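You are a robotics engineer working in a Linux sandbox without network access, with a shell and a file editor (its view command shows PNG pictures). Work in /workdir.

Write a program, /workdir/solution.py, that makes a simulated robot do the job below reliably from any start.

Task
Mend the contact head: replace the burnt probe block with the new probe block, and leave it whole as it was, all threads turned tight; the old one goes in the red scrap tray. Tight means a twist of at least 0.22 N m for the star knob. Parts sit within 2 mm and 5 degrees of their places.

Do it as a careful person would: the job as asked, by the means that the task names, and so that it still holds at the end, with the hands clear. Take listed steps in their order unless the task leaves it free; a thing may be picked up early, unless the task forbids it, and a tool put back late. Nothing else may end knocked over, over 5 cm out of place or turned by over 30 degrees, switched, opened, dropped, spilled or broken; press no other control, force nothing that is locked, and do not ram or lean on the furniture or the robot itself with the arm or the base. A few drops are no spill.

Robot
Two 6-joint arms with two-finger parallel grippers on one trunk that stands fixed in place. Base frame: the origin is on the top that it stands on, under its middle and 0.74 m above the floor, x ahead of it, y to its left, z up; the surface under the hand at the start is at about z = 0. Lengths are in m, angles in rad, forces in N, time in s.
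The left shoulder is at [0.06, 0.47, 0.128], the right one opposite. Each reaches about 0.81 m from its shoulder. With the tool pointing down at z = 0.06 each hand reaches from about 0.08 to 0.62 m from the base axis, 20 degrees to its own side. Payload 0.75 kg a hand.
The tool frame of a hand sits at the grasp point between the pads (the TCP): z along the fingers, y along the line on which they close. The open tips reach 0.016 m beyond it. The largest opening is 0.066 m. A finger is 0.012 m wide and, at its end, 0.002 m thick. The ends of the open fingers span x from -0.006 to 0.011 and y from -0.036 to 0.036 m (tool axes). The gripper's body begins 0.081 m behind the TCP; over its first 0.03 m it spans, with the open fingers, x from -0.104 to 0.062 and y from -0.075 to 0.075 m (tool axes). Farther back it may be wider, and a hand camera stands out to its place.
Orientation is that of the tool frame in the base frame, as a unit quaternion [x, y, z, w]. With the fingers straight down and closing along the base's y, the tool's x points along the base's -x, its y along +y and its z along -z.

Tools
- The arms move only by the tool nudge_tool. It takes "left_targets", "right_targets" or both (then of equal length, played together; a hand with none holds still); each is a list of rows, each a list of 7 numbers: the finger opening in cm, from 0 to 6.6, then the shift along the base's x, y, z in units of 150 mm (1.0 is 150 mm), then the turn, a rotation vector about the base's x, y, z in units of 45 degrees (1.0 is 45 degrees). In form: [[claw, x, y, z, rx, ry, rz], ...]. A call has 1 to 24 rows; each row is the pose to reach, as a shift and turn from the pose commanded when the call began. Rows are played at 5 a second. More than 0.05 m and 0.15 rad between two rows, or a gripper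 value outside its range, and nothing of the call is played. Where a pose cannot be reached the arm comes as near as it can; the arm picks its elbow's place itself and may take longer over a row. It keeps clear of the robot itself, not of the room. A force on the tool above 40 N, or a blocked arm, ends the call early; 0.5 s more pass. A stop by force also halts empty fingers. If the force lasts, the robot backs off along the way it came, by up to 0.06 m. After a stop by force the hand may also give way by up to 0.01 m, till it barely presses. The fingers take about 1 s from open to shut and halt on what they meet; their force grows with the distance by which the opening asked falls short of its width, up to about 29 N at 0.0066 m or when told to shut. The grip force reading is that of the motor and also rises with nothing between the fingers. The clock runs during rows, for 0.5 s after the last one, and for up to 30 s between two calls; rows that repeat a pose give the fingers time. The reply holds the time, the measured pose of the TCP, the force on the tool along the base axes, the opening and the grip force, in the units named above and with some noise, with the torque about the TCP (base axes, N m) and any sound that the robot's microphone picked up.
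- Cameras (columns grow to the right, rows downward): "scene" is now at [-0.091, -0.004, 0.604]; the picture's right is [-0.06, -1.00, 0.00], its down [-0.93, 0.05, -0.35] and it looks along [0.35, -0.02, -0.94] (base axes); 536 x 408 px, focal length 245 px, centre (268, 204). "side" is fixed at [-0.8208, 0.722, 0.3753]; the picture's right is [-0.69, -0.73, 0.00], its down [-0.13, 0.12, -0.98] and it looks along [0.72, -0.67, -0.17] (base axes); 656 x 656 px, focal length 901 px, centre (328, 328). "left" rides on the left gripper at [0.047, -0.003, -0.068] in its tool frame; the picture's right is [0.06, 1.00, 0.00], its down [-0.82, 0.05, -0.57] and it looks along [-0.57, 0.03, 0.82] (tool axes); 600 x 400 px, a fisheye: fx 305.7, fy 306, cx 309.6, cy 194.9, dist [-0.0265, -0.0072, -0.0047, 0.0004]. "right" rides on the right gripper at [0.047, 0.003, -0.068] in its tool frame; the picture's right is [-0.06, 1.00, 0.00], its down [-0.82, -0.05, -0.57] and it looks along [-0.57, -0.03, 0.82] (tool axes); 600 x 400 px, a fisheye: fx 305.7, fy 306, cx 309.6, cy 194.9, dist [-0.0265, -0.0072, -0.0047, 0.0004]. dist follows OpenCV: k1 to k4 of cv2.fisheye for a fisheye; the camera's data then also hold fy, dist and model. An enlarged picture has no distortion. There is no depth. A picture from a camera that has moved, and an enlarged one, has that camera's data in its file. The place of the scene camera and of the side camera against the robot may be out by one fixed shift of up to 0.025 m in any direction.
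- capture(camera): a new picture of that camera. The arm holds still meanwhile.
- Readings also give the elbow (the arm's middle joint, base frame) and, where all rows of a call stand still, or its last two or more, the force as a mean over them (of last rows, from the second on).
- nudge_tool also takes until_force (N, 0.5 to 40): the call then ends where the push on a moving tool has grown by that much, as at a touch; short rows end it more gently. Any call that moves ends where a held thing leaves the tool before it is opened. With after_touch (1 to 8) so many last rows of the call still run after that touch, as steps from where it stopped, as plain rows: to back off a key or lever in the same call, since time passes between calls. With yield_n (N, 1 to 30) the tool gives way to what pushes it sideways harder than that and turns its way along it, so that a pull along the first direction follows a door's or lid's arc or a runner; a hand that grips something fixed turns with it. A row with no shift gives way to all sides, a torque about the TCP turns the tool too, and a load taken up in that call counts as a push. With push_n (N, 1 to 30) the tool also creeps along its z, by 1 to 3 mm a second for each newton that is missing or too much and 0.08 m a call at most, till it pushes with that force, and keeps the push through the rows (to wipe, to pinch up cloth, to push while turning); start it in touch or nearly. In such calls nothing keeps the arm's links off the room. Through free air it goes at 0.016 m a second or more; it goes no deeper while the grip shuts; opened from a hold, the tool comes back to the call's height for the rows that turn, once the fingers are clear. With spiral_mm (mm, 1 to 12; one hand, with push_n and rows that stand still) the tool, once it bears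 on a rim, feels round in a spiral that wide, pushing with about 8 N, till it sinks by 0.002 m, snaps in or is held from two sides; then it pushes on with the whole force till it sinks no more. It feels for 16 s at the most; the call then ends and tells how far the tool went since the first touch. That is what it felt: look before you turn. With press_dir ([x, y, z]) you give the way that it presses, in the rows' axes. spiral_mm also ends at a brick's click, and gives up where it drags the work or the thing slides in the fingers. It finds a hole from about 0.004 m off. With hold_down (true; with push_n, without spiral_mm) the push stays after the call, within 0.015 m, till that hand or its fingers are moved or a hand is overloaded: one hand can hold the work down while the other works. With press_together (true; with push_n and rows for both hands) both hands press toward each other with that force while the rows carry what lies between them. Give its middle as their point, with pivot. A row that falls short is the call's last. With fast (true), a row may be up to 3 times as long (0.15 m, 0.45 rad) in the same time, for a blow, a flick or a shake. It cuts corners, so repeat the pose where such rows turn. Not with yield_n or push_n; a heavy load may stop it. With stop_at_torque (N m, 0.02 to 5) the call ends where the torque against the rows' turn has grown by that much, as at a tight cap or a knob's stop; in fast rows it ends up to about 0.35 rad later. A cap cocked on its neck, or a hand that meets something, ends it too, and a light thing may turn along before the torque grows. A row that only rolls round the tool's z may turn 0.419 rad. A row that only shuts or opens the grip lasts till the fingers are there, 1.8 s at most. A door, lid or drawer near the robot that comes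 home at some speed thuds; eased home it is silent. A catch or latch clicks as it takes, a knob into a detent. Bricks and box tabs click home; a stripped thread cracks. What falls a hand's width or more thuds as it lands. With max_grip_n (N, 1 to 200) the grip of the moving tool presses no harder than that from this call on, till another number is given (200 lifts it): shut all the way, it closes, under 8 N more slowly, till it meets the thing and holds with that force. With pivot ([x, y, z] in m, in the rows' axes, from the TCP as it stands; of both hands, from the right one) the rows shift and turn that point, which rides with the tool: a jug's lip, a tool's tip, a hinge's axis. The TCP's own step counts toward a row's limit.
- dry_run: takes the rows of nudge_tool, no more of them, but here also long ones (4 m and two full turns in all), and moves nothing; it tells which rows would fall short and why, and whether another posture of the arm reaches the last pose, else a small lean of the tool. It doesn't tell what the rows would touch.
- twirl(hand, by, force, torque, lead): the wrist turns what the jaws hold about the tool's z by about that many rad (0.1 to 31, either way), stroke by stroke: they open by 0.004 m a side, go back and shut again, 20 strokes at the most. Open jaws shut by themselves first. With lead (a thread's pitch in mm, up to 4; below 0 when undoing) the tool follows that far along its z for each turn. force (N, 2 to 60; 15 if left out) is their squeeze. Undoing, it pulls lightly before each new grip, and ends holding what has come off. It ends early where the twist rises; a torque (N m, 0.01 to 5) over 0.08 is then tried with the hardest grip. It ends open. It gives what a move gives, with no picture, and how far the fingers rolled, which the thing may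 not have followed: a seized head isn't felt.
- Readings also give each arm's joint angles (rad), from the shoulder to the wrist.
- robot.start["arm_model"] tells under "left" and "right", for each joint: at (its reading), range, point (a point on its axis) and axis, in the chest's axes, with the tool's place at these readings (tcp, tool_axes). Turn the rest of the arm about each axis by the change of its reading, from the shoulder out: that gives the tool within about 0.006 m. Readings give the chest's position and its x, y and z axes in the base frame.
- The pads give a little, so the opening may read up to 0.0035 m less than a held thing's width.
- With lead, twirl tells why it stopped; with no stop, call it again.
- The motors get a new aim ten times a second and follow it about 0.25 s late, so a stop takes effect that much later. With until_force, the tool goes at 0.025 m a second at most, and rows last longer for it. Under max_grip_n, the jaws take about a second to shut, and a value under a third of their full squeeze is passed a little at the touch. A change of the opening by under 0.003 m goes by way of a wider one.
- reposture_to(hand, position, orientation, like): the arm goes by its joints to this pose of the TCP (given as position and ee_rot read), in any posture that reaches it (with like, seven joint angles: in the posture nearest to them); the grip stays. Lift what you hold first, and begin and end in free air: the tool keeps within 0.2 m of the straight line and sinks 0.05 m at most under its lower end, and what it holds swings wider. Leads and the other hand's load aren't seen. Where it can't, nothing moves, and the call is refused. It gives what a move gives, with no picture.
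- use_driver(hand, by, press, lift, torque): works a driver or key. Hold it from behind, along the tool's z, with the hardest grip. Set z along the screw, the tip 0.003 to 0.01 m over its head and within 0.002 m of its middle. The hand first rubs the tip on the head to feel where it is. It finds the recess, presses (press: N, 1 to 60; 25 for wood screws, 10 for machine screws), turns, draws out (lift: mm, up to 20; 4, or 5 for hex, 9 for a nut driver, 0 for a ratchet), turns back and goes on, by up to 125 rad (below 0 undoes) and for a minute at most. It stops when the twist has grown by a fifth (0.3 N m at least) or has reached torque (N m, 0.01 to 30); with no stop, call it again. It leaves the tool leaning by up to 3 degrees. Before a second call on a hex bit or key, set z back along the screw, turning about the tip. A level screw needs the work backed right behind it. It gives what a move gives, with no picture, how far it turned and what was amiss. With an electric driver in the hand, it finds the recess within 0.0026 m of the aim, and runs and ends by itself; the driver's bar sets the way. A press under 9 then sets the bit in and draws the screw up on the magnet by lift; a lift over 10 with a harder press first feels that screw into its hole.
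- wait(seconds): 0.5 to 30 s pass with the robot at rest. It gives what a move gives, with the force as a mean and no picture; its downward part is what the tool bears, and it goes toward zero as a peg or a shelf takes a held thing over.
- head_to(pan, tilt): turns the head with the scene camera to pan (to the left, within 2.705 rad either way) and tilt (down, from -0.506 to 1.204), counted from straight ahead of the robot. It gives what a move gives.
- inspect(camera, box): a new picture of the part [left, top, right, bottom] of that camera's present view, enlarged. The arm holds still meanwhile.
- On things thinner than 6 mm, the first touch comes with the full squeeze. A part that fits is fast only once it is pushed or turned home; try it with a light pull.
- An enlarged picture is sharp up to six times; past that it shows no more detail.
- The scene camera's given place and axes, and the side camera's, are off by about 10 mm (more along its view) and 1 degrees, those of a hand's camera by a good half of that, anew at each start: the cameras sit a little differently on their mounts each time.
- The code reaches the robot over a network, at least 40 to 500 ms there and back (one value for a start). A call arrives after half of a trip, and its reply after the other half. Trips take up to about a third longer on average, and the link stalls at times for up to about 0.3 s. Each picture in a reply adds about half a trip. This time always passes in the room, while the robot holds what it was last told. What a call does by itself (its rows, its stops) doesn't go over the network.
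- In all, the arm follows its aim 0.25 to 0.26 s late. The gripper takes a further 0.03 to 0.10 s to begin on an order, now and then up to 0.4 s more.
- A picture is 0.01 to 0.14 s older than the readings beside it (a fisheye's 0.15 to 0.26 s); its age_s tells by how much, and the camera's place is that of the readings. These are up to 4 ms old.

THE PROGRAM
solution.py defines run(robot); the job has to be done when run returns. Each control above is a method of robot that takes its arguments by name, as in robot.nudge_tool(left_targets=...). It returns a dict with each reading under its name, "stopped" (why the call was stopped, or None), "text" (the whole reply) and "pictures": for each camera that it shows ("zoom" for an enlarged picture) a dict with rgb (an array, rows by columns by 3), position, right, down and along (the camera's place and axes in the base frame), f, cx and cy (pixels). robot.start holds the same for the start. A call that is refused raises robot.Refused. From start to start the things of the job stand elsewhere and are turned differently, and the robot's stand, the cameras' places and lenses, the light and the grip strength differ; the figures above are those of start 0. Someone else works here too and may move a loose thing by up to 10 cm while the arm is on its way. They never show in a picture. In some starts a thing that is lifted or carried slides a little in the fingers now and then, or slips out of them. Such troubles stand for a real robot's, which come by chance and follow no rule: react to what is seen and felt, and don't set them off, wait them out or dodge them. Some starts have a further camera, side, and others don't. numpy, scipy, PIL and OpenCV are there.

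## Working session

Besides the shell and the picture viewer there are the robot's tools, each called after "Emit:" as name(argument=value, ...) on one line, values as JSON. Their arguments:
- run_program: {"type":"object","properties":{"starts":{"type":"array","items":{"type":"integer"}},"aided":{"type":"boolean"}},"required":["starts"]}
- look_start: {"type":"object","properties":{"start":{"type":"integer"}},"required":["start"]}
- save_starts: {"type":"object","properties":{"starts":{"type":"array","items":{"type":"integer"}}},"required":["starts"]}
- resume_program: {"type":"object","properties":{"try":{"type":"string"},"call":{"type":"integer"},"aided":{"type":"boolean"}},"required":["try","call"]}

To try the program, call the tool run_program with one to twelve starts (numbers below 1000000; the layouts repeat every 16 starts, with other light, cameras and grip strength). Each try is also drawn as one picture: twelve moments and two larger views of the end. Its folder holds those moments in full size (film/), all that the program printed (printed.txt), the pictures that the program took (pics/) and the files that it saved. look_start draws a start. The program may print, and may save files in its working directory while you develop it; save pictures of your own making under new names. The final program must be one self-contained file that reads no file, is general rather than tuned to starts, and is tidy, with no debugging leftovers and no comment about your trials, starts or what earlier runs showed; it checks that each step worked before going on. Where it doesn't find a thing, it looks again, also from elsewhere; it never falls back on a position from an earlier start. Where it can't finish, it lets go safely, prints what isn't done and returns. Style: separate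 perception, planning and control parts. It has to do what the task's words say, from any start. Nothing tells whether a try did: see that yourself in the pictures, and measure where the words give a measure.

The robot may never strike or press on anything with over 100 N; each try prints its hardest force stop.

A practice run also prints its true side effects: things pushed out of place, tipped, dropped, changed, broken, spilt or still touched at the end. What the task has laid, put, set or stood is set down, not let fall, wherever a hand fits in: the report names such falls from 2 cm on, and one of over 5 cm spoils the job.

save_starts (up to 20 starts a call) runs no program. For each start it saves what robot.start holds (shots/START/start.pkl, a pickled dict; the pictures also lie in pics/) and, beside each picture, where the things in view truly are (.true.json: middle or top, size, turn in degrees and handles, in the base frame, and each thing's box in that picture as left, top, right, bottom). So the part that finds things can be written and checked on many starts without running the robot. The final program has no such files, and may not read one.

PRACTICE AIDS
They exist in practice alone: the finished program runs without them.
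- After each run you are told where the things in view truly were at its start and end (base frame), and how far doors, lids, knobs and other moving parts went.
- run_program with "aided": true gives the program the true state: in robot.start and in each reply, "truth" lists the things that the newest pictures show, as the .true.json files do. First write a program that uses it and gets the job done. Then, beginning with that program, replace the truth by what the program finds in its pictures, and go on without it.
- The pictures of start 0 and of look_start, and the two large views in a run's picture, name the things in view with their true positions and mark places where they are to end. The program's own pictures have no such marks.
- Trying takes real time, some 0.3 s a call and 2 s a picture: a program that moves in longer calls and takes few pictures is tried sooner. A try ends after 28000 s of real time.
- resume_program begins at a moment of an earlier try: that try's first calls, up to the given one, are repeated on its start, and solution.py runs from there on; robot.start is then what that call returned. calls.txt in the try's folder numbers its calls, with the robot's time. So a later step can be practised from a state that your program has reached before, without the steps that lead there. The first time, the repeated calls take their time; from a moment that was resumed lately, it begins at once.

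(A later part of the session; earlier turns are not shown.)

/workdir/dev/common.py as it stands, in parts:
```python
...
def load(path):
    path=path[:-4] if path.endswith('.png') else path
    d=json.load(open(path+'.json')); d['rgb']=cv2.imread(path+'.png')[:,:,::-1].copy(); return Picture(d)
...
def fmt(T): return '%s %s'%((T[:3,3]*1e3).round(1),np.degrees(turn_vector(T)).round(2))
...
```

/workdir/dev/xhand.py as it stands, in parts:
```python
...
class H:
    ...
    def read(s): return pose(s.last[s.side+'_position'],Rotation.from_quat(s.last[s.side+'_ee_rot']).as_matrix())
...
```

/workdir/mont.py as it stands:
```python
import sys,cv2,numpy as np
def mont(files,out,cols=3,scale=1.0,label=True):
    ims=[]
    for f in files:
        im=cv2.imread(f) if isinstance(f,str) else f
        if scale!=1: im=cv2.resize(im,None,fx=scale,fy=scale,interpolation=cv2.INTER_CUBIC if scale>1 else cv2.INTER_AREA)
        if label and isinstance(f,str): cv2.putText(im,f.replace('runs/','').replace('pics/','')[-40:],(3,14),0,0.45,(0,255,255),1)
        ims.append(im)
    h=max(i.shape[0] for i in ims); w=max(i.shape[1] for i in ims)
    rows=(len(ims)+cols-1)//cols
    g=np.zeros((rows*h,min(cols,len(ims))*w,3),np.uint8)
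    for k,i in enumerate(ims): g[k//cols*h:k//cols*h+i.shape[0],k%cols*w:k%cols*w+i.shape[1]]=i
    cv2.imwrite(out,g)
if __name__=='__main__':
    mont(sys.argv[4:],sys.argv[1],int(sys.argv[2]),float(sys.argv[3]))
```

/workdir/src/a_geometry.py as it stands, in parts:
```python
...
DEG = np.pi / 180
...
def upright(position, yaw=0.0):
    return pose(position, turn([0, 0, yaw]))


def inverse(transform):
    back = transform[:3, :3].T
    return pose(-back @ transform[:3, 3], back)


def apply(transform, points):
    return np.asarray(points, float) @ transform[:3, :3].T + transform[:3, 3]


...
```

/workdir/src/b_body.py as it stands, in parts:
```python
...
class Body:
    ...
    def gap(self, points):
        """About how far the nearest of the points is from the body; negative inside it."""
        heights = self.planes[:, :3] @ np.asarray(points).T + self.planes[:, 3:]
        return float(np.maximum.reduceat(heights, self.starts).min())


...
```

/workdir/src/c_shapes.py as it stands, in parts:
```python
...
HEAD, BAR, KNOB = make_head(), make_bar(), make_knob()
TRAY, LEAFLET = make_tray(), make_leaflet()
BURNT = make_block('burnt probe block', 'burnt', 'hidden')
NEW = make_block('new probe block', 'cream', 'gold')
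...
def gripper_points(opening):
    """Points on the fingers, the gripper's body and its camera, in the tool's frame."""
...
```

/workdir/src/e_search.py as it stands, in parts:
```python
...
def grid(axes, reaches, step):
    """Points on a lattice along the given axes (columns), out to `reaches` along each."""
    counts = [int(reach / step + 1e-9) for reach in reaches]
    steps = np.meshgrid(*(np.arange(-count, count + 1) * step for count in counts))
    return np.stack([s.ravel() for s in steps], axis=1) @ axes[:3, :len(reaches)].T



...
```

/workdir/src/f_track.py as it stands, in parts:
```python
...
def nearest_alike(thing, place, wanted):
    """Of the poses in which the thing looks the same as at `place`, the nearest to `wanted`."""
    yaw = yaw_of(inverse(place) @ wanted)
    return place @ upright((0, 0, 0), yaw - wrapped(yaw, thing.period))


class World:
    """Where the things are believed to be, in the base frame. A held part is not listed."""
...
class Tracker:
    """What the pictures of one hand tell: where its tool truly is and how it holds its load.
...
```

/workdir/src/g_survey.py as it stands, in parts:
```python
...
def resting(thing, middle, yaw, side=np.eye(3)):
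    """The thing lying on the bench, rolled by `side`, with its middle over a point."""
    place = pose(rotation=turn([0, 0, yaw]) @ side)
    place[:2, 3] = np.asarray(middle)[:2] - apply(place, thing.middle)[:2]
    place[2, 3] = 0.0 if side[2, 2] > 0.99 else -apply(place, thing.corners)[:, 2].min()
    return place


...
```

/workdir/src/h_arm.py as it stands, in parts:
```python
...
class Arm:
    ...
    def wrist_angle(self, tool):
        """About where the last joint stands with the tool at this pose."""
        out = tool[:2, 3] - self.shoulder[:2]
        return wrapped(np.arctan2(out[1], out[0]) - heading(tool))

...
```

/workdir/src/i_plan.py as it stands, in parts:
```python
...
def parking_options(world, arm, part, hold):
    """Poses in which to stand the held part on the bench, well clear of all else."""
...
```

```bash
cd /workdir && cat src/j_job.py; cat dev/dbg.py dev/common.py dev/mk.sh
```

```text
# ======================================================================================
# Planning: the job
# ======================================================================================

STROKE = 120 * DEG
TIGHT = 0.34
ON_THE_BENCH = spread(10, 10, 0.5, 0.4, 0.4, 8)
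ANYHOW = spread(4, 4, 4, 4, 4, 6)
ON_THE_STUD = spread(0.5, 0.5, 1.5, 1, 1, 12)


class Job:
    def __init__(self, robot):
        self.link = Link(robot)
        self.world = World([self.link.shoulder(side) for side in ('left', 'right')])
        self.left, self.right = (Arm(self.link, side, self.world) for side in ('left', 'right'))
        self.askew = np.eye(4)

    # ---------------------------------------------------------------- moving about

    def travel(self, arm, goal):
        for stops in islice(route_options(self.world, arm, goal), 8):
            legs = zip([arm.tool] + stops, stops)
            if arm.can_follow([each for a, b in legs for each in arm.line(a, b)]):
                for stop in stops:
                    arm.settle(stop, 8 * MM, tries=2)
                return
        raise Trouble(f'no clear way was found for the {arm.side} hand')

    @staticmethod
    def rest_pose(arm):
        return tool_down((0.24, 0.85 * arm.shoulder[1], 0.25))

    def park(self, arm):
        if norm(arm.tool[:3, 3] - self.rest_pose(arm)[:3, 3]) > 0.05:
            self.travel(arm, self.rest_pose(arm))

    # ---------------------------------------------------------------- looking

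    def enlarged(self, overview, spot, size):
        """A picture by the scene camera of what is within `size` of a spot."""
        seen = apply(inverse(self.askew @ overview.pose), spot)
        limit = np.array(overview.rgb.shape[1::-1])
        half = np.clip(size * overview.focal / seen[2], 30, limit.min() / 2)
        centre = np.clip(overview.project(seen), half, limit - half)
        return self.link.picture('scene', [*(centre - half), *(centre + half)])

    def survey_head(self):
        """Finds the head, and by it how far the scene camera's own pose is out."""
        overview = self.link.picture('scene')
        for spot in likely_spots(overview, overview.pose, HEAD, self.world):
            picture = self.enlarged(overview, spot, 0.17)
            fit = find_head(picture, spot)
            if fit.good(0.55, 150):
                place = picture.pose @ fit.placed
                head = upright((*place[:2, 3], 0), yaw_of(place))
                self.askew = head @ inverse(place)
                self.world.poses.update({body: head @ body.seat for body in (BURNT, BAR, KNOB)})
                self.world.poses[HEAD] = head
                fit = find_leaflet(overview, self.askew @ overview.pose)
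                if fit.good(0.4):
                    self.world.poses[LEAFLET] = self.askew @ overview.pose @ fit.placed
                return True
        return False

    def survey(self, thing):
        overview = self.link.picture('scene')
        for spot in likely_spots(overview, self.askew @ overview.pose, thing, self.world):
            picture = self.enlarged(overview, spot, thing.radius + 0.04)
            camera = self.askew @ picture.pose
            fit = find_lying(picture, camera, thing, spot, self.world.seen_from(camera, thing))
            if fit.good(0.6):
                self.world.poses[thing] = levelled(camera @ fit.placed)
                return True
        return False

    def find(self, thing):
        """Looks for a thing whose place isn't known."""
        self.world.poses.pop(thing, None)
        for arm in (self.left, self.right):
            self.park(arm)
        if not self.survey(thing):
            raise Trouble(f'the {thing.name} was not found')

    def look(self, arm):
        """Takes a picture and updates the hold on the load and, near the head, the tool's pose."""
        picture, tracker = arm.picture(), arm.tracker
        if tracker.load and not tracker.sight_load(picture):
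            raise Trouble(f'the {tracker.load.name} was not seen in the fingers')
        near = norm(arm.tool[:2, 3] - apply(self.world.poses[HEAD], HEAD.middle)[:2]) < 0.11
        self.head_seen = near and tracker.sight(picture, HEAD)
        return picture

    def look_at(self, arm, thing):
        """Updates the place of a thing under the hand; forgets it if it isn't there."""
        picture = self.look(arm)
        place = self.world.poses[thing]
        flat = abs(place[2, 3]) < 2 * MM and tilt_of(place) < 2 * DEG
        if not arm.tracker.sight(picture, thing, ON_THE_BENCH if flat else ANYHOW):
            del self.world.poses[thing]
            raise Trouble(f'the {thing.name} is not where it was')

    def get_bearings(self, arm):
        """Finds how the hand's camera sits and, from above the head, where the hand truly is."""
        tracker, side = arm.tracker, np.sign(arm.shoulder[1])
        arm.set_opening(FULLY_OPEN)
        middle = apply(self.world.poses[HEAD], HEAD.middle)[:2]
        for back, height in ((0.05, 0.17), (0.1, 0.17), (0.02, 0.2)):
            self.travel(arm, tool_down((middle[0], middle[1] + side * back, height), -side * 90 * DEG))
            if tracker.mount is not None or tracker.calibrate(arm.picture(FINGER_VIEW)):
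                if tracker.sight(arm.picture(), HEAD):
                    return
        raise Trouble(f'the {arm.side} hand did not see the head')

    # ---------------------------------------------------------------- handling parts

    def choose_grasp(self, arm, part):
        for grasp, width in grasp_options(self.world, arm, part)[:24]:
            goal = self.world.poses[part] @ grasp
            above = raised(goal, 0.12)
            start = raised(arm.tool, max(above[2, 3] - arm.tool[2, 3], 0.0))
            if arm.can_follow(arm.line(arm.tool, start) + arm.line(start, above)
                              + arm.line(above, raised(goal, -2 * MM), 10 * MM)):
                return grasp, width
        raise Trouble(f'no way was found to grip the {part.name}')

    def pick(self, arm, part):
        if part not in self.world.poses:
            self.find(part)
        poses, tracker = self.world.poses, arm.tracker
        for _ in range(3):
            grasp, width = self.choose_grasp(arm, part)
            planned = poses[part]
            arm.set_opening(width + 24 * MM)
            self.travel(arm, raised(planned @ grasp, 50 * MM))
            self.look_at(arm, part)
            miss = step_between(planned, poses[part])
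            if norm(miss[:3]) < 12 * MM and norm(miss[3:]) < 8 * DEG:
                break
        arm.settle(raised(poses[part] @ grasp, 20 * MM), 2 * MM, tries=2)
        self.look_at(arm, part)
        arm.settle(raised(poses[part] @ grasp, 4 * MM), 2 * MM, tries=2, pace=10 * MM)
        arm.settle(poses[part] @ grasp, tries=3)
        self.look_at(arm, part)
        arm.settle(poses[part] @ grasp, 1.5 * MM, tries=2)
        arm.shut_on(part.name, width)
        tracker.load, tracker.hold = part, inverse(arm.tool) @ poses.pop(part)
        over_head = norm((inverse(self.world.seat(part)) @ arm.tool @ tracker.hold)[:2, 3]) < 5 * MM
        bottom = (arm.tool @ tracker.hold)[2, 3]
        arm.lift(self.world.seat(part)[2, 3] + part.entry + 10 * MM - bottom if over_head else 20 * MM)
        self.look(arm)

    def release(self, arm):
        """Lets go of a load that stands on something, and looks at it from a little higher."""
        tracker, part = arm.tracker, arm.tracker.load
        self.world.poses[part] = levelled(arm.tool @ tracker.hold)
        arm.go(raised(arm.tool, 1 * MM))
        tracker.load = None
        arm.set_opening(arm.held_width + 22 * MM)
        start = arm.tool
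        arm.go(raised(start, 10 * MM))
        arm.go(raised(start, 35 * MM))
        self.look_at(arm, part)

    def set_down(self, arm, place):
        goal = place @ inverse(arm.tracker.hold)
        arm.settle(raised(goal, 15 * MM), 3 * MM, tries=2, pace=10 * MM)
        arm.go(raised(goal, 7 * MM))
        if not arm.lower(goal, 3.0):
            arm.lower(raised(goal, -8 * MM), 3.0)
        self.release(arm)

    def stand_aside(self, arm):
        """Stands the load upright on a free spot of the bench."""
        tracker, part = arm.tracker, arm.tracker.load
        for place in islice(parking_options(self.world, arm, part, tracker.hold), 1):
            self.travel(arm, raised(place @ inverse(tracker.hold), 35 * MM))
            if not bench_is_bare(self.look(arm), tracker, apply(place, part.middle), part.radius):
                self.find(NEW)
                raise Trouble('something is in the way')
            self.set_down(arm, place)
            return
        raise Trouble(f'no free place was found for the {part.name}')

    def take_off(self, part):
        arm = self.right
        if arm.tracker.load is not part:
            if part not in self.world.poses:
                self.find(part)
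            if self.world.poses[part][2, 3] < 30 * MM:
                return
            self.pick(arm, part)
        self.stand_aside(arm)

    def scrap_burnt_block(self):
        arm, poses = self.left, self.world.poses
        self.park(self.right)
        if arm.tracker.read_when_seen is None:
            self.get_bearings(arm)
        if TRAY not in poses:
            self.find(TRAY)
        if arm.tracker.load is not BURNT:
            if BURNT not in poses:
                self.find(BURNT)
            if self.world.is_in_tray(BURNT):
                return
            self.pick(arm, BURNT)

        def place():
            held = arm.tool @ arm.tracker.hold
            return raised(resting(BURNT, poses[TRAY][:3, 3], yaw_of(held)), 4 * MM)
        self.travel(arm, raised(place() @ inverse(arm.tracker.hold), 60 * MM))
        self.look_at(arm, TRAY)
        arm.settle(raised(place() @ inverse(arm.tracker.hold), 45 * MM), 5 * MM)
        self.look_at(arm, TRAY)
        self.set_down(arm, place())
        if not self.world.is_in_tray(BURNT):
            raise Trouble('the burnt probe block is not in the tray')

    def insert(self, arm, rest):
        """Lowers the load into its seat, where it comes to stand `rest` above its final place."""
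        tracker, part = arm.tracker, arm.tracker.load
        tracker.hold = nearest_alike(part, tracker.hold, inverse(part.usual_grasp))
        seat = self.world.seat(part)

        def goal(height):
            return raised(seat, height) @ inverse(tracker.hold)
        self.travel(arm, goal(max(part.entry + 22 * MM, 0.09 - part.seat[2, 3])))
        self.look(arm)
        for press in (7, 9, 12, 12):
            arm.settle(goal(part.entry + 13 * MM), 2 * MM, tries=3, pace=10 * MM)
            self.look(arm)
            if not self.head_seen:
                raise Trouble('the head was not seen')
            for height in (10, 8, 6):
                arm.go(goal(part.entry + height * MM))
            self.look(arm)
            arm.lower(goal(rest), press)
            self.look(arm)
            miss = step_between(raised(seat, rest), arm.tool @ tracker.hold)
            if norm(miss[:2]) < 1.8 * MM and miss[2] < 1.5 * MM and norm(miss[3:5]) < 4 * DEG:
                self.release(arm)
                return
            arm.lift(part.entry + 13 * MM - rest - miss[2], pull=25)
        raise Trouble(f'the {part.name} did not go into its seat')

    def put_on(self, part, rest=0.0):
        arm = self.right
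        self.park(self.left)
        for _ in range(4):
            if arm.tracker.load is not part:
                if part not in self.world.poses:
                    self.find(part)
                if self.world.is_seated(part, rest):
                    return
                self.pick(arm, part)
            if suits_the_seat(part, arm.tracker.hold):
                self.insert(arm, rest)
            else:
                self.stand_aside(arm)
        raise Trouble(f'the {part.name} is not in its seat')

    # ---------------------------------------------------------------- the thread

    def knob_height(self):
        return self.world.poses[KNOB][2, 3] - self.world.seat(KNOB)[2, 3]

    def knob_grip(self, back=0.0):
        """The tool over the stud with its pads on two flats, rolled `back` from its view."""
        yaw = 100 * DEG + wrapped(yaw_of(self.world.poses[KNOB]) - 10 * DEG, KNOB.period)
        position = apply(self.world.seat(KNOB), (0, 0, self.knob_height() + 26.5 * MM))
        return tool_down(position, yaw - back)

    def see_knob(self):
        self.right.settle(self.knob_grip(), 2 * MM, tries=2, spin=0.14)
        if not self.right.tracker.sight(self.look(self.right), KNOB, ON_THE_STUD):
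            raise Trouble('the star knob was not seen on the stud')
        return self.knob_height()

    def reach_knob(self):
        arm = self.right
        arm.set_opening(48 * MM)
        self.travel(arm, raised(self.knob_grip(), 35 * MM))
        if not arm.tracker.sight(self.look(arm), KNOB, ON_THE_STUD):
            raise Trouble('the star knob was not seen on the stud')
        arm.settle(raised(self.knob_grip(), 18 * MM), 2 * MM, tries=2)
        return self.see_knob()

    def grip_knob(self, back):
        self.right.settle(self.knob_grip(back), 1.2 * MM, spin=0.14)
        self.right.shut_on(KNOB.name, KNOB.pinches[0][2])

    def stroke(self, direction, **options):
        """Turns the knob by one stroke, down for direction 1 and up for -1. Gives the twist."""
        arm = self.right
        self.grip_knob(0.0 if direction > 0 else STROKE)
        start = heading(arm.tool)
        arm.roll(direction * STROKE, **options)
        twist, turned = arm.twist(), wrapped(heading(arm.tool) - start)
        arm.set_opening(48 * MM)
        height = self.knob_height()
        rise = np.clip(height + PITCH * turned / (2 * np.pi), 0, THREAD_LENGTH) - height
        self.world.poses[KNOB] = raised(self.world.poses[KNOB], rise) @ upright((0, 0, 0), turned)
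        return twist

    def undo_knob(self):
        height = self.reach_knob()
        for _ in range(14):
            free = height > THREAD_LENGTH - 0.45 * MM
            for _ in range(3 if not free else 2):
                self.stroke(-1)
            height = self.see_knob()
            if free:
                self.right.go(raised(self.right.tool, 25 * MM))
                return
        raise Trouble('the star knob does not come off')

    def tighten_knob(self):
        arm, running = self.right, []
        height = self.reach_knob()
        for _ in range(14):
            strokes = min(int((height - 0.3 * MM) / (PITCH * STROKE / (2 * np.pi))), 3)
            if strokes < 1:
                break
            running += [self.stroke(1, stop_at_torque=0.4) for _ in range(strokes)]
            height = self.see_knob()
        else:
            raise Trouble('the star knob does not run down its thread')
        friction = np.median(running) if running else 0.1
        for _ in range(5):
            self.grip_knob(0.0)
            for _ in range(15):
                arm.roll(STROKE / 15)
                if arm.twist() - friction > TIGHT:
                    print(f'star knob tightened to about {arm.twist() - friction:.2f} N m')
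                    arm.roll(-1.5 * DEG)
                    arm.set_opening(52 * MM)
                    arm.go(raised(arm.tool, 10 * MM))
                    arm.go(raised(arm.tool, 30 * MM))
                    return
            arm.set_opening(48 * MM)
            self.see_knob()
        raise Trouble('the star knob does not get tight')

    # ---------------------------------------------------------------- the whole

    def get_ready(self):
        for arm in (self.left, self.right):
            if HEAD not in self.world.poses:
                arm.go(raised(arm.tool, max(0.31 - arm.tool[2, 3], 0.0)))
                arm.go(raised(self.rest_pose(arm), 0.06))
        self.link.call('head_to', pan=0.0, tilt=1.15)
        if not self.survey_head():
            raise Trouble('the contact head was not found')
        for thing in (TRAY, NEW):
            self.survey(thing)
        tracker = self.right.tracker
        tracker.doubt, tracker.read_when_seen = spread(20, 20, 7, 3, 3, 3), None
        self.get_bearings(self.right)
        shift = pose((*-tracker.offset[:2], 0))
        self.askew, tracker.offset = shift @ self.askew, tracker.offset + shift[:3, 3]
        self.world.poses.update({body: shift @ place for body, place in self.world.poses.items()
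                                 if body is not self.world.stand})

    def check_head(self):
        arm = self.right
        self.travel(arm, self.world.poses[HEAD] @ tool_down((0, 0.02, 0.14), 90 * DEG))
        for part in (KNOB, BAR, NEW):
            self.look_at(arm, part)
            if not self.world.is_seated(part):
                raise Trouble(f'the {part.name} is not in its seat')

    def back_off(self):
        for arm in (self.left, self.right):
            if arm.tool[2, 3] < 0.12:
                if arm.tracker.load is None and arm.opening < 45 * MM:
                    arm.set_opening(max(arm.tracker.opening + 20 * MM, 45 * MM))
                arm.follow(arm.line(arm.tool, raised(arm.tool, 25 * MM), 10 * MM))

    def persist(self, step, tries=6):
        for _ in range(tries):
            try:
                step()
                return True
            except (Trouble, self.link.robot.Refused) as trouble:
                print(f'trying again: {trouble}')
                self.back_off()
        return False

    def do(self):
        steps = [('find the contact head', self.get_ready),
                 ('undo the star knob', self.undo_knob),
                 ('take off the star knob', lambda: self.take_off(KNOB)),
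                 ('take off the clamp bar', lambda: self.take_off(BAR)),
                 ('put the burnt probe block in the tray', self.scrap_burnt_block),
                 ('seat the new probe block', lambda: self.put_on(NEW)),
                 ('put on the clamp bar', lambda: self.put_on(BAR)),
                 ('put on the star knob', lambda: self.put_on(KNOB, THREAD_LENGTH)),
                 ('tighten the star knob', self.tighten_knob),
                 ('check the head', self.check_head)]
        for index, (_, step) in enumerate(steps):
            if not self.persist(step):
                print('not done: ' + '; '.join(name for name, _ in steps[index:]))
                break
        else:
            print('the contact head is mended')
        for arm in (self.left, self.right):
            self.persist(lambda: self.park(arm), 2)


def run(robot):
    Job(robot).do()

# ---- dev only
import pickle
np.set_printoptions(precision=4,suppress=True,linewidth=200)
LOGF=open('log.txt','w')
def log(*a): print(*a,file=LOGF,flush=True)
def fmt(T): return '%s %s'%((T[:3,3]*1e3).round(1),np.degrees(turn_vector(T)).round(1))
FLIP=np.diag([-1.,1,-1,1])
DBG=dict(truth=[],fits=[],n=0,world=None,pic=None,verbose=True)
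def thing(n):
    for t in DBG['truth']:
        if t['name']==n: return t
def rel(T):
    w=DBG['world']; return inverse(w.poses[HEAD])@T if w and HEAD in w.poses else T
def true_pose(part):
    t=thing(part.name) if part is not TRAY else thing('red scrap tray')
    return t and '%s y%d t%d'%((np.array(t['centre'])*1e3).round(),wrapped((t['yaw']+90)*DEG)/DEG,t['tilt'])
_call=Link.call
def call(self,control,**a):
    r=_call(self,control,**a); DBG['n']+=1
    if 'truth' in r: DBG['truth']=r['truth']
    if r.get('stopped'): log('   #%d STOP'%DBG['n'],control,r['stopped'])
    ex=[x for x in r['text'].split('\n') if x and not x.startswith(('left','right','chest','head','time','stopped'))]
    if ex and control in('nudge_tool','twirl','wait'): log('   #%d TEXT'%DBG['n'],ex)
    return r
Link.call=call
def show(arm,tag=''):
    t=arm.tracker; s='#%d %s %s F%s T%s w%.1f g%.0f'%(DBG['n'],tag,fmt(rel(arm.tool)@FLIP),arm.reading('ft_force'),arm.reading('wrist_torque'),t.opening*1e3,arm.reading('grasp_force'))
    if t.load: s+=' | load '+fmt(inverse(t.load.seat)@rel(arm.tool@t.hold))+' true '+str(true_pose(t.load))
    log(s)
NAMES={HEAD:'head',TRAY:'tray',BAR:'bar',KNOB:'knob',NEW:'new',BURNT:'burnt',LEAFLET:'leaflet'}
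_locate=locate
def locate(picture,th,guess,doubt,others=()):
    f=_locate(picture,th,guess,doubt,others); DBG['fit']=f
    DBG['fits'].append(dict(n=DBG['n'],thing=NAMES.get(th),guess=guess,doubt=doubt,placed=f.placed,share=f.share,count=f.count,others=[(NAMES.get(b) or [k for k in FINGERS if FINGERS[k] is b][0],T) for b,T in others if b in NAMES or b in FINGERS.values()]))
    pickle.dump(DBG['fits'],open('fits.pkl','wb')); return f
_sight=Tracker.sight
def sight(self,picture,thing,*a):
    T=self.tool; r=_sight(self,picture,thing,*a); f=DBG['fit']
    log('   #%d sight'%DBG['n'],NAMES[thing],r,'%.2f %d'%(f.share,f.count),'tool',fmt(pose(self.tool[:3,3]-T[:3,3],self.tool[:3,:3]@T[:3,:3].T)),'sd',(np.sqrt(np.diag(self.doubt))/np.repeat([MM,DEG],3)).round(1),'' if thing is HEAD else 'at '+fmt(rel(self.world.poses[thing]))+' true '+str(true_pose(thing)))
    return r
Tracker.sight=sight
_sl=Tracker.sight_load
def sight_load(self,picture):
    T=self.hold; r=_sl(self,picture); f=DBG['fit']
    log('   #%d load'%DBG['n'],r,'%.2f %d'%(f.share,f.count),'change',fmt(inverse(T)@self.hold)); return r
Tracker.sight_load=sight_load
_cal=Tracker.calibrate
def calibrate(self,picture):
    r=_cal(self,picture); log('   calib',r,r and fmt(inverse(inverse(picture.pose)@self.read)@inverse(self.mount))); return r
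Tracker.calibrate=calibrate

import time as _time, traceback as _tb
_rec=recognise
def recognise(picture,camera,members,places,reach,blur,doubt,others):
    f=_rec(picture,camera,members,places,reach,blur,doubt,others); th=members[0][0]
    P=camera@f.placed; log('   #%d recognise'%DBG['n'],th.name,'%.2f %d'%(f.share,f.count),'mid',(apply(P,th.middle)*1e3).round(),np.degrees(turn_vector(P)).round(),'true',true_pose(th))
    DBG['fits'].append(dict(n=DBG['n'],thing=NAMES.get(th),placed=f.placed,camera=camera,share=f.share,count=f.count,others=[(NAMES[b],T) for b,T in others if b in NAMES])); pickle.dump(DBG['fits'],open('fits.pkl','wb'))
    return f
def wrap(cls,name,after=True):
    f=getattr(cls,name)
    def g(self,*a,**k):
        arm=self if cls is Arm else next((x for x in a if isinstance(x,Arm)),None)
        if cls is Job:
            DBG['world']=self.world
            if not after: log('#%d >> %s'%(DBG['n'],name),*[x.name for x in a if isinstance(x,Body)],'t=%d real=%d'%(self.link.readings['time'],_time.time()-T0))
        try: r=f(self,*a,**k)
        except Trouble as e:
            if not getattr(e,'logged',0): log('#%d TROUBLE in %s: %s'%(DBG['n'],name,e)); e.logged=1
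            raise
        if after: show(arm or self.right,name+('' if r is None else '=%.3g'%r if np.isscalar(r) else ''))
        return r
    setattr(cls,name,g)
T0=_time.time()
for n in 'get_ready undo_knob take_off scrap_burnt_block put_on tighten_knob check_head find pick insert stand_aside set_down release back_off get_bearings'.split(): wrap(Job,n,False)
for n in 'travel stroke'.split(): wrap(Job,n)
for n in 'shut_on lift lower'.split(): wrap(Arm,n)
_cf=Arm.can_follow
def can_follow(self,poses):
    r=_cf(self,poses)
    if not r: log('   #%d cannot reach'%DBG['n'],fmt(poses[-1]@FLIP))
    return r
Arm.can_follow=can_follow
import json,glob,pickle,sys,time
for f in sorted(glob.glob('/workdir/src/*.py')): exec(compile(open(f).read(),f,'exec'))
np.set_printoptions(precision=4,suppress=True,linewidth=170)
sys.path.insert(0,'/workdir')
from mont import mont
def load(path):
    path=path[:-4] if path.endswith('.png') else path
    d=json.load(open(path+'.json')); d['rgb']=cv2.imread(path+'.png')[:,:,::-1].copy(); return Picture(d)
def draw(pic,members,placed,others=(),im=None,scale=1):
    if im is None: im=cv2.resize(pic.rgb[:,:,::-1].copy(),None,fx=scale,fy=scale,interpolation=cv2.INTER_CUBIC)
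    o=Outline(pic,members,placed,others)
    if len(o.points)==0: return im
    off,tr=o.find(placed,3)
    for p,a,t in zip(o.pixels(placed),off,tr):
        q=((p+0.5)*scale-0.5)*16
        cv2.circle(im,(int(q[0]),int(q[1])),16,(0,255,0) if abs(a)<1.5 and t>0.2 else (255,0,255),-1,cv2.LINE_AA,4)
    return im
def fmt(T): return '%s %s'%((T[:3,3]*1e3).round(1),np.degrees(turn_vector(T)).round(2))
def truths(s):
    return {x['name']:x for f in glob.glob(f'/workdir/shots/{s}/pics/*.true.json') for x in (lambda j:j if isinstance(j,list) else j.get('things',j))(json.load(open(f)))}
BODY=dict(head=HEAD,tray=TRAY,bar=BAR,knob=KNOB,new=NEW,burnt=BURNT); BODY.update(FINGERS)
def picmap(run):
    calls=[int(l.split()[0]) for l in open(f'/workdir/runs/{run}/calls.txt') if l.split()[-1] in('inspect','capture')]
    files=sorted(glob.glob(f'/workdir/runs/{run}/pics/*.png'),key=lambda f:int(f.split('/')[-1].split('_')[0])); files=[f for f in files if not f.split('/')[-1].startswith('000')]
    return dict(zip(calls[-len(files):],files))
def fits(run):
    m=picmap(run); F=pickle.load(open(f'/workdir/runs/{run}/fits.pkl','rb'))
    for f in F: f['file']=m.get(f['n']); f['O']=[(BODY[k],T) for k,T in f['others']]
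    return F
def overlay(run,ns,out='/tmp/m.png',cols=3,scale=0.9):
    F=fits(run); m=picmap(run); ims=[]
    for n in ns:
        pic=load(m[n]); im=pic.rgb[:,:,::-1].copy()
        for f in F:
            if f['n']==n and f['thing']: draw(pic,alone(BODY[f['thing']]),f['placed'],f['O'],im)
        cv2.putText(im,str(n),(5,590),0,0.7,(0,255,255),2); ims.append(im)
    mont(ims,out,cols,scale)
#!/bin/sh
cat "$@" > /workdir/solution.py
```

```bash
cd /workdir && ls runs runs/013_start0 && cat runs/013_start0/printed.txt | head -20; cut -c1-190 runs/013_start0/log.txt | awk 'NR<40' ; echo ...; cut -c1-190 runs/013_start0/log.txt | tail -70
```

```text
runs:
002_start1
003_start0
004_start0
005_start0
005_start13
005_start4
006_start0
006_start5
007_start0
008_start0
009_start0
010_start0
011_start0
012_start0
013_start0

runs/013_start0:
calls.txt
film
film.png
fits.pkl
log.txt
pics
printed.txt
solution.py
trying again: no free place was found for the clamp bar
trying again: no free place was found for the clamp bar
trying again: no free place was found for the clamp bar
trying again: no free place was found for the clamp bar
trying again: no free place was found for the clamp bar
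trying again: no free place was found for the clamp bar
not done: take off the clamp bar; put the burnt probe block in the tray; seat the new probe block; put on the clamp bar; put on the star knob; tighten the star knob; check the head
#0 >> get_ready t=0 real=0
   #7 recognise contact head 0.17 147 mid [ 478. -298.   40.] [ 0. -0. 71.] true None
   #8 recognise contact head 0.17 152 mid [570.  69.  12.] [ -0.   0. -79.] true None
   #9 recognise contact head 0.91 911 mid [202. -70.  46.] [-0. -0.  0.] true None
   #9 recognise leaflet 0.92 166 mid [ 432. -107.  139.] [ 0.  0. 10.] true [424. -88. 133.] y9 t0
   #11 recognise scrap tray 0.50 104 mid [192. 182.  12.] [-1. -0. -0.] true [175. 200.  18.] y0 t0
   #13 recognise new probe block 0.97 361 mid [  37. -304.   12.] [-1.  1. 36.] true [  31. -282.   17.] y36 t0
#13 >> get_bearings t=8 real=92
#17 travel [ 16.  -25.8 170. ] [-0.3  0.1 90.1] F[0.2 2.4 2.1] T[-0.04 -0.02  0.  ] w66.0 g0
   calib True [ 8.5  3.3 -5.6] [-0.3  0.1 -0.6]
   #19 sight head True 0.89 466 tool [ 10.6 -18.9   1.6] [-1.7 -2.1 -1.2] sd [0.8 0.5 0.4 0.2 0.3 0.1] 
#19 >> undo_knob t=72 real=106
#23 travel [  1.2   3.5 126.8] [ 0.2 -1.  90. ] F[0.1 0.  1.2] T[-0.01 -0.02  0.05] w48.1 g0
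   #24 sight head True 0.99 327 tool [-1.   0.8  0.1] [-0.1  0.1  0.4] sd [0.5 0.4 0.2 0.2 0.2 0.1] 
   #24 sight knob True 0.98 124 tool [0. 0. 0.] [0. 0. 0.] sd [0.5 0.5 0.4 0.3 0.3 0.2] at [-0.  -0.  59.8] [-0.3 -0.1  0.1] true [180. -74.  73.] y0 t0
   #29 sight head True 0.99 262 tool [-0.9  0.3  0.1] [-0.1  0.   0.3] sd [0.2 0.2 0.1 0.1 0.2 0.1] 
   #29 sight knob True 0.96 113 tool [ 0.  0. -0.] [0. 0. 0.] sd [0.4 0.4 0.4 0.2 0.3 0.2] at [-0.1 -0.  60. ] [-0.4 -0.   0. ] true [180. -74.  73.] y0 t0
#34 shut_on [ 0.8 -0.8 85.9] [ -0.2  -0.4 -30.1] F[-1.2 -4.6  0.4] T[ 0.24 -0.12  0.07] w30.0 g29
#36 stroke=-0.124 [ 1.3  0.5 86.5] [-0.4 -0.4 89.4] F[-0.2 -1.2 -0.8] T[ 0.04  0.02 -0.08] w48.1 g0
#40 shut_on [-1.1  0.7 86.9] [  0.2   0.3 -31.5] F[2.3 5.8 0.5] T[-0.44  0.28 -0.01] w30.4 g29
#42 stroke=-0.0838 [ 0.1 -1.1 87.3] [-0.   0.2 88.4] F[ 0.4  1.8 -0.6] T[0.08 0.05 0.  ] w48.3 g0
#47 shut_on [-0.6  0.5 90.2] [ -0.1   0.  -32.1] F[ 0.1 -4.3  4.3] T[-0.23  0.13  0.  ] w30.3 g29
#49 stroke=-0.101 [ 0.1  1.3 90.6] [ 0.2 -0.1 87.8] F[ 0.5 -1.4  0.6] T[-0.04  0.04 -0.06] w48.4 g0
   #52 sight head True 1.00 264 tool [ 0.1 -0.1 -0.1] [-0.  0.  0.] sd [0.2 0.2 0.1 0.1 0.1 0.1] 
   #52 sight knob True 0.97 115 tool [ 0.  0. -0.] [0. 0. 0.] sd [0.4 0.4 0.4 0.2 0.2 0.2] at [-0.1 -0.1 61.2] [-0.5 -0.  -2.5] true [180. -74.  74.] y-2 t0
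#57 shut_on [-0.6  0.5 86.3] [ -0.1   0.2 -32.8] F[-0.4 -0.9 -0.6] T[ 0.08 -0.11  0.05] w30.1 g29
#59 stroke=-0.0833 [ 0.7  1.2 87.1] [ 0.1 -0.1 86.6] F[ 0.  -0.9 -0.4] T[-0.03  0.04 -0.04] w48.5 g0
#64 shut_on [ 0.4 -0.2 88.1] [  0.    0.  -33.9] F[1.7 4.2 0.5] T[-0.31  0.11 -0.07] w30.2 g30
#66 stroke=-0.11 [-0.4 -0.3 88.8] [ 0.3  0.2 86.1] F[-0.1  1.  -1. ] T[ 0.    0.04 -0.05] w48.4 g0
#70 shut_on [-0.2  0.1 89. ] [  0.1  -0.3 -34.6] F[ 0.1 -1.8 -0.4] T[ 0.18 -0.01  0.  ] w30.2 g29
#72 stroke=-0.115 [-0.1  0.4 89.6] [ 0.  -0.2 84.8] F[-1.1 -1.4 -0.4] T[ 0.02  0.01 -0.04] w48.3 g0
   #73 sight head True 1.00 254 tool [-0.   0.2  0.3] [0.1 0.1 0. ] sd [0.3 0.2 0.1 0.1 0.2 0.1] 
   #73 sight knob True 0.98 113 tool [0. 0. 0.] [ 0. -0. -0.] sd [0.4 0.4 0.4 0.2 0.3 0.2] at [-0.1 -0.1 62.4] [-0.6  0.  -5.1] true [180. -74.  75.] y-4 t0
#78 shut_on [-0.5  0.5 89.2] [ -0.1  -0.  -35.5] F[-0.7 -1.5  3.6] T[-0.07  0.08 -0.03] w30.3 g29
#80 stroke=-0.0901 [ 0.2 -0.1 89.5] [-0.1  0.1 84.5] F[-0.1  0.2  0.2] T[-0.04  0.01 -0.03] w48.3 g0
#82 shut_on [-0.2  0.3 88.5] [  0.   -0.  -35.4] F[-0.8  1.1  3. ] T[-0.09  0.06  0.07] w30.2 g29
#84 stroke=-0.0827 [ 0.1  0.4 88.2] [ 0.  -0.2 83.9] F[-0.3  1.2  1.7] T[ 0.01  0.01 -0.06] w48.3 g0
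#88 shut_on [-1.3  1.3 90.1] [  0.1   0.4 -37.1] F[-1.4 -0.6  0.7] T[ 0.02 -0.02 -0.01] w30.3 g29
#90 stroke=-0.112 [ 0.2  1.1 90.2] [ 0.3  0.  82.8] F[-0.5  0.2  0.2] T[-0.04 -0.02 -0.04] w48.6 g0
...
#133 shut_on [-0.6  1.  93.5] [  0.2   0.1 -42.9] F[-1.7  0.3  0. ] T[ 0.08  0.02 -0.03] w30.3 g29
#135 stroke=-0.102 [ 0.3  1.  94. ] [ 0.3 -0.2 76.7] F[-0.3 -0.5  0.3] T[-0.06  0.05 -0.04] w48.3 g0
#138 shut_on [ 0.3 -0.  93. ] [  0.2  -0.1 -43.9] F[1.2 0.8 0.7] T[-0.02  0.07  0.07] w30.3 g29
#140 stroke=-0.085 [ 0.5 -1.3 93.5] [-0.3  0.2 75.4] F[-0.2 -0.8  0.3] T[ 0.03 -0.01 -0.04] w48.3 g0
   #141 sight head True 0.99 242 tool [-0.2 -0.   0.1] [ 0.1  0.1 -0. ] sd [0.3 0.3 0.1 0.1 0.2 0.1] 
   #141 sight knob True 0.99 102 tool [ 0.  0. -0.] [ 0. -0.  0.] sd [0.4 0.4 0.4 0.2 0.3 0.2] at [-0.2 -0.1 67.3] [ -0.8   0.  -14.6] true [180. -74.  80.] y-13 t0
#145 shut_on [-0.   0.2 93.8] [ -0.1  -0.2 -44.8] F[-0.2 -1.1  0. ] T[ 0.16 -0.03  0.01] w30.5 g29
#147 stroke=-0.0492 [ 0.3 -0.1 94.1] [-0.3  0.  74.5] F[-0.1 -1.5 -0.5] T[ 0.05  0.02 -0.01] w48.3 g0
#150 shut_on [-0.3  0.  93. ] [ -0.   -0.1 -45.8] F[1.1 2.3 0.6] T[ 0.12 -0.03  0.05] w30.6 g29
#152 stroke=-0.0308 [-0.3  0.3 93.1] [ 0.1 -0.2 73.8] F[-0.3  2.1  0.7] T[-0.03  0.01 -0.07] w48.6 g0
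   #153 sight head True 0.99 230 tool [ 0.2  0.  -0.1] [-0.1 -0.   0. ] sd [0.3 0.3 0.1 0.1 0.2 0.1] 
   #153 sight knob True 0.97 101 tool [0.  0.1 0. ] [-0. -0. -0.] sd [0.4 0.4 0.4 0.2 0.3 0.2] at [-0.2 -0.3 67.4] [  -0.5   -0.9 -136.5] true [180. -74.  80.] y-135 t0
#154 >> take_off star knob t=312 real=327
#154 >> pick star knob t=312 real=327
#158 travel [ -1.4   0.1 142.6] [-0.5  1.1 74.4] F[-0.3  0.  -1.9] T[ 0.02 -0.02 -0.01] w55.5 g0
   #159 sight head True 0.99 369 tool [ 1.4 -1.   0.8] [ 0.  -0.4 -0.6] sd [0.6 0.4 0.2 0.2 0.2 0.1] 
   #159 sight knob True 0.91 118 tool [-0.  0.  0.] [ 0. -0.  0.] sd [0.7 0.6 0.4 0.3 0.3 0.2] at [-0.3 -0.4 67.1] [  -0.8   -0.9 -136.6] true [180. -74.  80.] y-135 t0
   #162 sight head True 0.99 278 tool [-1.4  0.1 -1.2] [-0.1  0.4  0.3] sd [0.4 0.4 0.1 0.1 0.2 0.1] 
   #162 sight knob True 0.88 106 tool [ 0.  0. -0.] [-0.  0. -0.] sd [0.6 0.5 0.4 0.2 0.3 0.2] at [-0.2 -0.4 67.2] [  -0.6   -0.9 -136.3] true [180. -74.  80.] y-135 t0
   #167 sight head True 1.00 260 tool [-0.2  0.7  0.5] [ 0.2 -0.   0.2] sd [0.3 0.3 0.1 0.1 0.2 0.1] 
   #167 sight knob True 1.00 106 tool [-0.  0. -0.] [ 0. -0.  0.] sd [0.5 0.5 0.4 0.2 0.3 0.2] at [-0.2 -0.5 67.4] [  -0.8   -1.2 -136.6] true [180. -74.  80.] y-135 t0
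#170 shut_on [ 1.   3.1 92.1] [-0.3  0.2 73.5] F[ 0.1 -1.   0.4] T[-0.04  0.04  0.02] w30.4 g29
#174 lift [  0.5   1.8 107.6] [-0.4  0.2 73.5] F[ 0.3  0.7 -3.1] T[ 0.   -0.03 -0.01] w30.4 g29 | load [-0.7 -1.8 22.9] [  -0.7   -1.3 -136.6] true [180. -76.  96.] y-135 t0
   #175 load True 0.96 68 change [-0.6 -0.1  0.3] [-0.6  1.1  0.4]
   #175 sight head True 1.00 212 tool [ 0.3 -0.3  0. ] [-0.  -0.1 -0.1] sd [0.5 0.4 0.2 0.2 0.3 0.1] 
#175 >> stand_aside t=336 real=358
#180 travel [ -18.  -157.6   61.2] [-0.5  0.4 89.6] F[-0.6  0.6  0.5] T[-0.04 -0.01 -0.03] w30.4 g30 | load [ -18.  -161.   -23.2] [  -0.1   -0.2 -120.1] true [ 163. -235.   49.] y-118 t1
   #181 load True 0.97 57 change [ 0.2 -0.   0.2] [-0.1 -0.2  0.1]
#181 >> set_down t=343 real=370
#187 lower=1 [ -20.8 -156.1   25. ] [-0.1 -0.1 89.5] F[-2.  -3.3 16.2] T[-0.27 -0.01  0.01] w30.4 g29 | load [ -20.9 -159.4  -59.3] [   0.1    0.3 -120.1] true [ 159. -232.   13.] y-118 t1
#187 >> release t=351 real=378
   #192 sight knob True 0.97 100 tool [ 0.4 -0.4 -0.5] [-0.2  0.1 -0. ] sd [5.1 5.1 0.7 1.2 1.2 1.8] at [ -21.8 -158.4    0. ] [   0.     0.  -119.6] true [ 159. -232.   13.] y-118 t0
#192 >> take_off clamp bar t=356 real=385
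#192 >> pick clamp bar t=356 real=385
#197 travel [  4.4  -2.1 118.3] [ 0.1 -0.6 89.3] F[-0.2 -2.4 -0.3] T[0.   0.   0.06] w50.5 g0
   #198 sight head True 0.99 308 tool [-0.1  0.4  0.3] [ 0.2 -0.1  0.1] sd [0.5 0.3 0.2 0.1 0.2 0.1] 
   #198 sight bar True 0.98 176 tool [-0. -0. -0.] [ 0. -0.  0.] sd [0.6 0.5 0.4 0.2 0.3 0.2] at [-0.1 -0.  48.2] [-0.2  0.5 -0.2] true [180. -77.  54.] y0 t0
   #201 sight head True 0.99 270 tool [-0.9 -0.1 -0.1] [0.  0.1 0.2] sd [0.3 0.2 0.1 0.1 0.2 0.1] 
   #201 sight bar True 0.92 166 tool [0. 0. 0.] [-0.  0. -0.] sd [0.5 0.5 0.4 0.2 0.3 0.2] at [-0.1 -0.  48.2] [-0.1  0.4 -0.1] true [180. -77.  54.] y0 t0
   #206 sight head True 1.00 232 tool [-0.2  0.4  0.1] [ 0.  -0.   0.2] sd [0.2 0.2 0.1 0.1 0.1 0.1] 
   #206 sight bar True 0.99 178 tool [ 0. -0.  0.] [-0.  0.  0.] sd [0.4 0.4 0.4 0.2 0.2 0.2] at [-0.1 -0.  48.1] [-0.  0. -0.] true [180. -77.  54.] y0 t0
#207 shut_on [ 0.6  0.2 65.3] [ 0.1  0.4 89.7] F[0.4 1.4 2.5] T[-0.08 -0.06  0.09] w25.2 g29
#215 lift [  1.4   0.4 101.3] [-0.1  0.5 89.7] F[-0.2  0.9 -1.5] T[ 0.01 -0.05  0.03] w25.2 g29 | load [ 0.7  0.1 36.1] [-0.2  0.  -0. ] true [182. -77.  90.] y0 t0
   #216 load True 0.86 167 change [ 0.6 -0.1 -0.2] [ 0.1  0.2 -1. ]
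   #216 sight head True 0.99 201 tool [ 0.8 -0.4  0.1] [-0.  -0.1 -0.4] sd [0.4 0.3 0.1 0.1 0.2 0.1] 
#216 >> stand_aside t=382 real=415
#216 TROUBLE in stand_aside: no free place was found for the clamp bar
#216 >> back_off t=382 real=415
#217 >> take_off clamp bar t=384 real=417
#217 >> stand_aside t=384 real=417
#217 TROUBLE in stand_aside: no free place was found for the clamp bar
#217 >> back_off t=384 real=417
#217 >> take_off clamp bar t=384 real=417
#217 >> stand_aside t=384 real=417
#217 TROUBLE in stand_aside: no free place was found for the clamp bar
#217 >> back_off t=384 real=417
#217 >> take_off clamp bar t=384 real=417
#217 >> stand_aside t=384 real=417
#217 TROUBLE in stand_aside: no free place was found for the clamp bar
#217 >> back_off t=384 real=417
#217 >> take_off clamp bar t=384 real=417
#217 >> stand_aside t=384 real=417
#217 TROUBLE in stand_aside: no free place was found for the clamp bar
#217 >> back_off t=384 real=417
#217 >> take_off clamp bar t=384 real=417
#217 >> stand_aside t=384 real=417
#217 TROUBLE in stand_aside: no free place was found for the clamp bar
#217 >> back_off t=384 real=418
#219 travel [ 68.1 476.9 251.4] [ 0.2  0.1 -0.2] F[ 0.6 -1.   1. ] T[0.04 0.   0.01] w66.2 g0
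#223 travel [  64.6 -325.9  251. ] [ 0.3  0.2 -0.8] F[ 1.7 -0.9  0.5] T[0.01 0.06 0.05] w25.2 g29 | load [  64.3 -325.9  185.7] [  0.3   0.1 -91.4] true [ 240. -406.  240.] y-93 t3
```

```bash
cd /workdir && cat > dev/p1.py <<'E'
exec(open('/workdir/dev/common.py').read())
class A(Arm):
    def __init__(s,side,world):
        s.side=side; s.tracker=Tracker(world); s.shoulder=np.array([0.06,0.47*(1 if side=='left' else -1),0.128]); s.opening=0.05
st=pickle.load(open('/workdir/shots/0/start.pkl','rb'))
sh=[np.array(st['arm_model'][s]['point'][0])+st['chest position'] for s in('left','right')]
print(sh)
W=World(sh); arm=A('right',W); arm.shoulder=sh[1]
H=upright((0.18,-0.074,0)); W.poses[HEAD]=H; W.poses[BURNT]=H@BURNT.seat
W.poses[KNOB]=upright((0.159,-0.232,0)); W.poses[NEW]=upright((0.031,-0.282,0),36*DEG)
W.poses[LEAFLET]=upright((0.432-0.06,-0.107,0),10*DEG)
hold=inverse(BAR.usual_grasp)
t=time.time(); o=list(parking_options(W,arm,BAR,hold)); print(len(o),time.time()-t)
for p in o[:5]: print(fmt(p))
print(fmt(nearest_alike(BAR,np.eye(4),BAR.usual_grasp@hold)))
print(fmt(nearest_alike(BAR,np.eye(4),upright((0,0,0),-1*DEG))))
for spot in ([0.26,-0.2,0],[0.24,-0.26,0],[0.1,-0.19,0]):
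    pts=np.array(spot)+grid(np.eye(3),(0.02,0.02),0.02)+[0,0,0.0122]
    print(spot,{b.name:round(b.gap(apply(inverse(p),pts)),3) for b,p in W.poses.items()})
    for yaw in (0,45,90,135,180):
        place=resting(BAR,spot,yaw*DEG); tool=place@BAR.usual_grasp
        print('  ',yaw,round(arm.wrist_angle(tool)/DEG),{b.name[:6]:round(b.gap(apply(inverse(p)@tool,gripper_points(0.066))),3) for b,p in W.poses.items()})
E
python3 dev/p1.py
```

```text
[array([0.06  , 0.4701, 0.0801]), array([ 0.06  , -0.4699,  0.0801])]
0 0.11990189552307129
[0. 0. 0.] [0. 0. 0.]
[0. 0. 0.] [ 0.  0. -0.]
[0.26, -0.2, 0] {'robot': 0.209, 'contact head': 0.036, 'burnt probe block': 0.128, 'star knob': 0.011, 'new probe block': 0.186, 'leaflet': 0.098}
   0 -36 {'robot': 0.171, 'contac': 0.04, 'burnt ': 0.051, 'star k': 0.008, 'new pr': 0.137, 'leafle': 0.082}
   45 -81 {'robot': 0.163, 'contac': 0.033, 'burnt ': 0.051, 'star k': 0.007, 'new pr': 0.134, 'leafle': 0.085}
   90 -126 {'robot': 0.156, 'contac': 0.02, 'burnt ': 0.073, 'star k': 0.008, 'new pr': 0.106, 'leafle': 0.094}
   135 -171 {'robot': 0.131, 'contac': 0.02, 'burnt ': 0.076, 'star k': 0.007, 'new pr': 0.102, 'leafle': 0.091}
   180 143 {'robot': 0.137, 'contac': 0.038, 'burnt ': 0.089, 'star k': 0.007, 'new pr': 0.133, 'leafle': 0.082}
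[0.24, -0.26, 0] {'robot': 0.153, 'contact head': 0.095, 'burnt probe block': 0.188, 'star knob': 0.006, 'new probe block': 0.148, 'leaflet': 0.124}
   0 -40 {'robot': 0.109, 'contac': 0.051, 'burnt ': 0.101, 'star k': 0.004, 'new pr': 0.098, 'leafle': 0.109}
   45 -85 {'robot': 0.106, 'contac': 0.051, 'burnt ': 0.108, 'star k': 0.007, 'new pr': 0.097, 'leafle': 0.112}
   90 -130 {'robot': 0.093, 'contac': 0.062, 'burnt ': 0.133, 'star k': 0.007, 'new pr': 0.075, 'leafle': 0.121}
   135 -176 {'robot': 0.085, 'contac': 0.066, 'burnt ': 0.136, 'star k': 0.005, 'new pr': 0.085, 'leafle': 0.118}
   180 139 {'robot': 0.085, 'contac': 0.065, 'burnt ': 0.149, 'star k': 0.004, 'new pr': 0.099, 'leafle': 0.109}
[0.1, -0.19, 0] {'robot': 0.134, 'contact head': 0.029, 'burnt probe block': 0.118, 'star knob': 0.007, 'new probe block': 0.062, 'leaflet': 0.236}
   0 -8 {'robot': 0.053, 'contac': 0.03, 'burnt ': 0.05, 'star k': 0.003, 'new pr': 0.042, 'leafle': 0.221}
   45 -53 {'robot': 0.048, 'contac': 0.014, 'burnt ': 0.066, 'star k': 0.007, 'new pr': 0.036, 'leafle': 0.224}
   90 -98 {'robot': 0.077, 'contac': 0.019, 'burnt ': 0.068, 'star k': 0.007, 'new pr': 0.042, 'leafle': 0.233}
   135 -143 {'robot': 0.08, 'contac': 0.037, 'burnt ': 0.082, 'star k': 0.003, 'new pr': 0.066, 'leafle': 0.23}
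   180 172 {'robot': 0.085, 'contac': 0.033, 'burnt ': 0.079, 'star k': 0.003, 'new pr': 0.038, 'leafle': 0.221}
```

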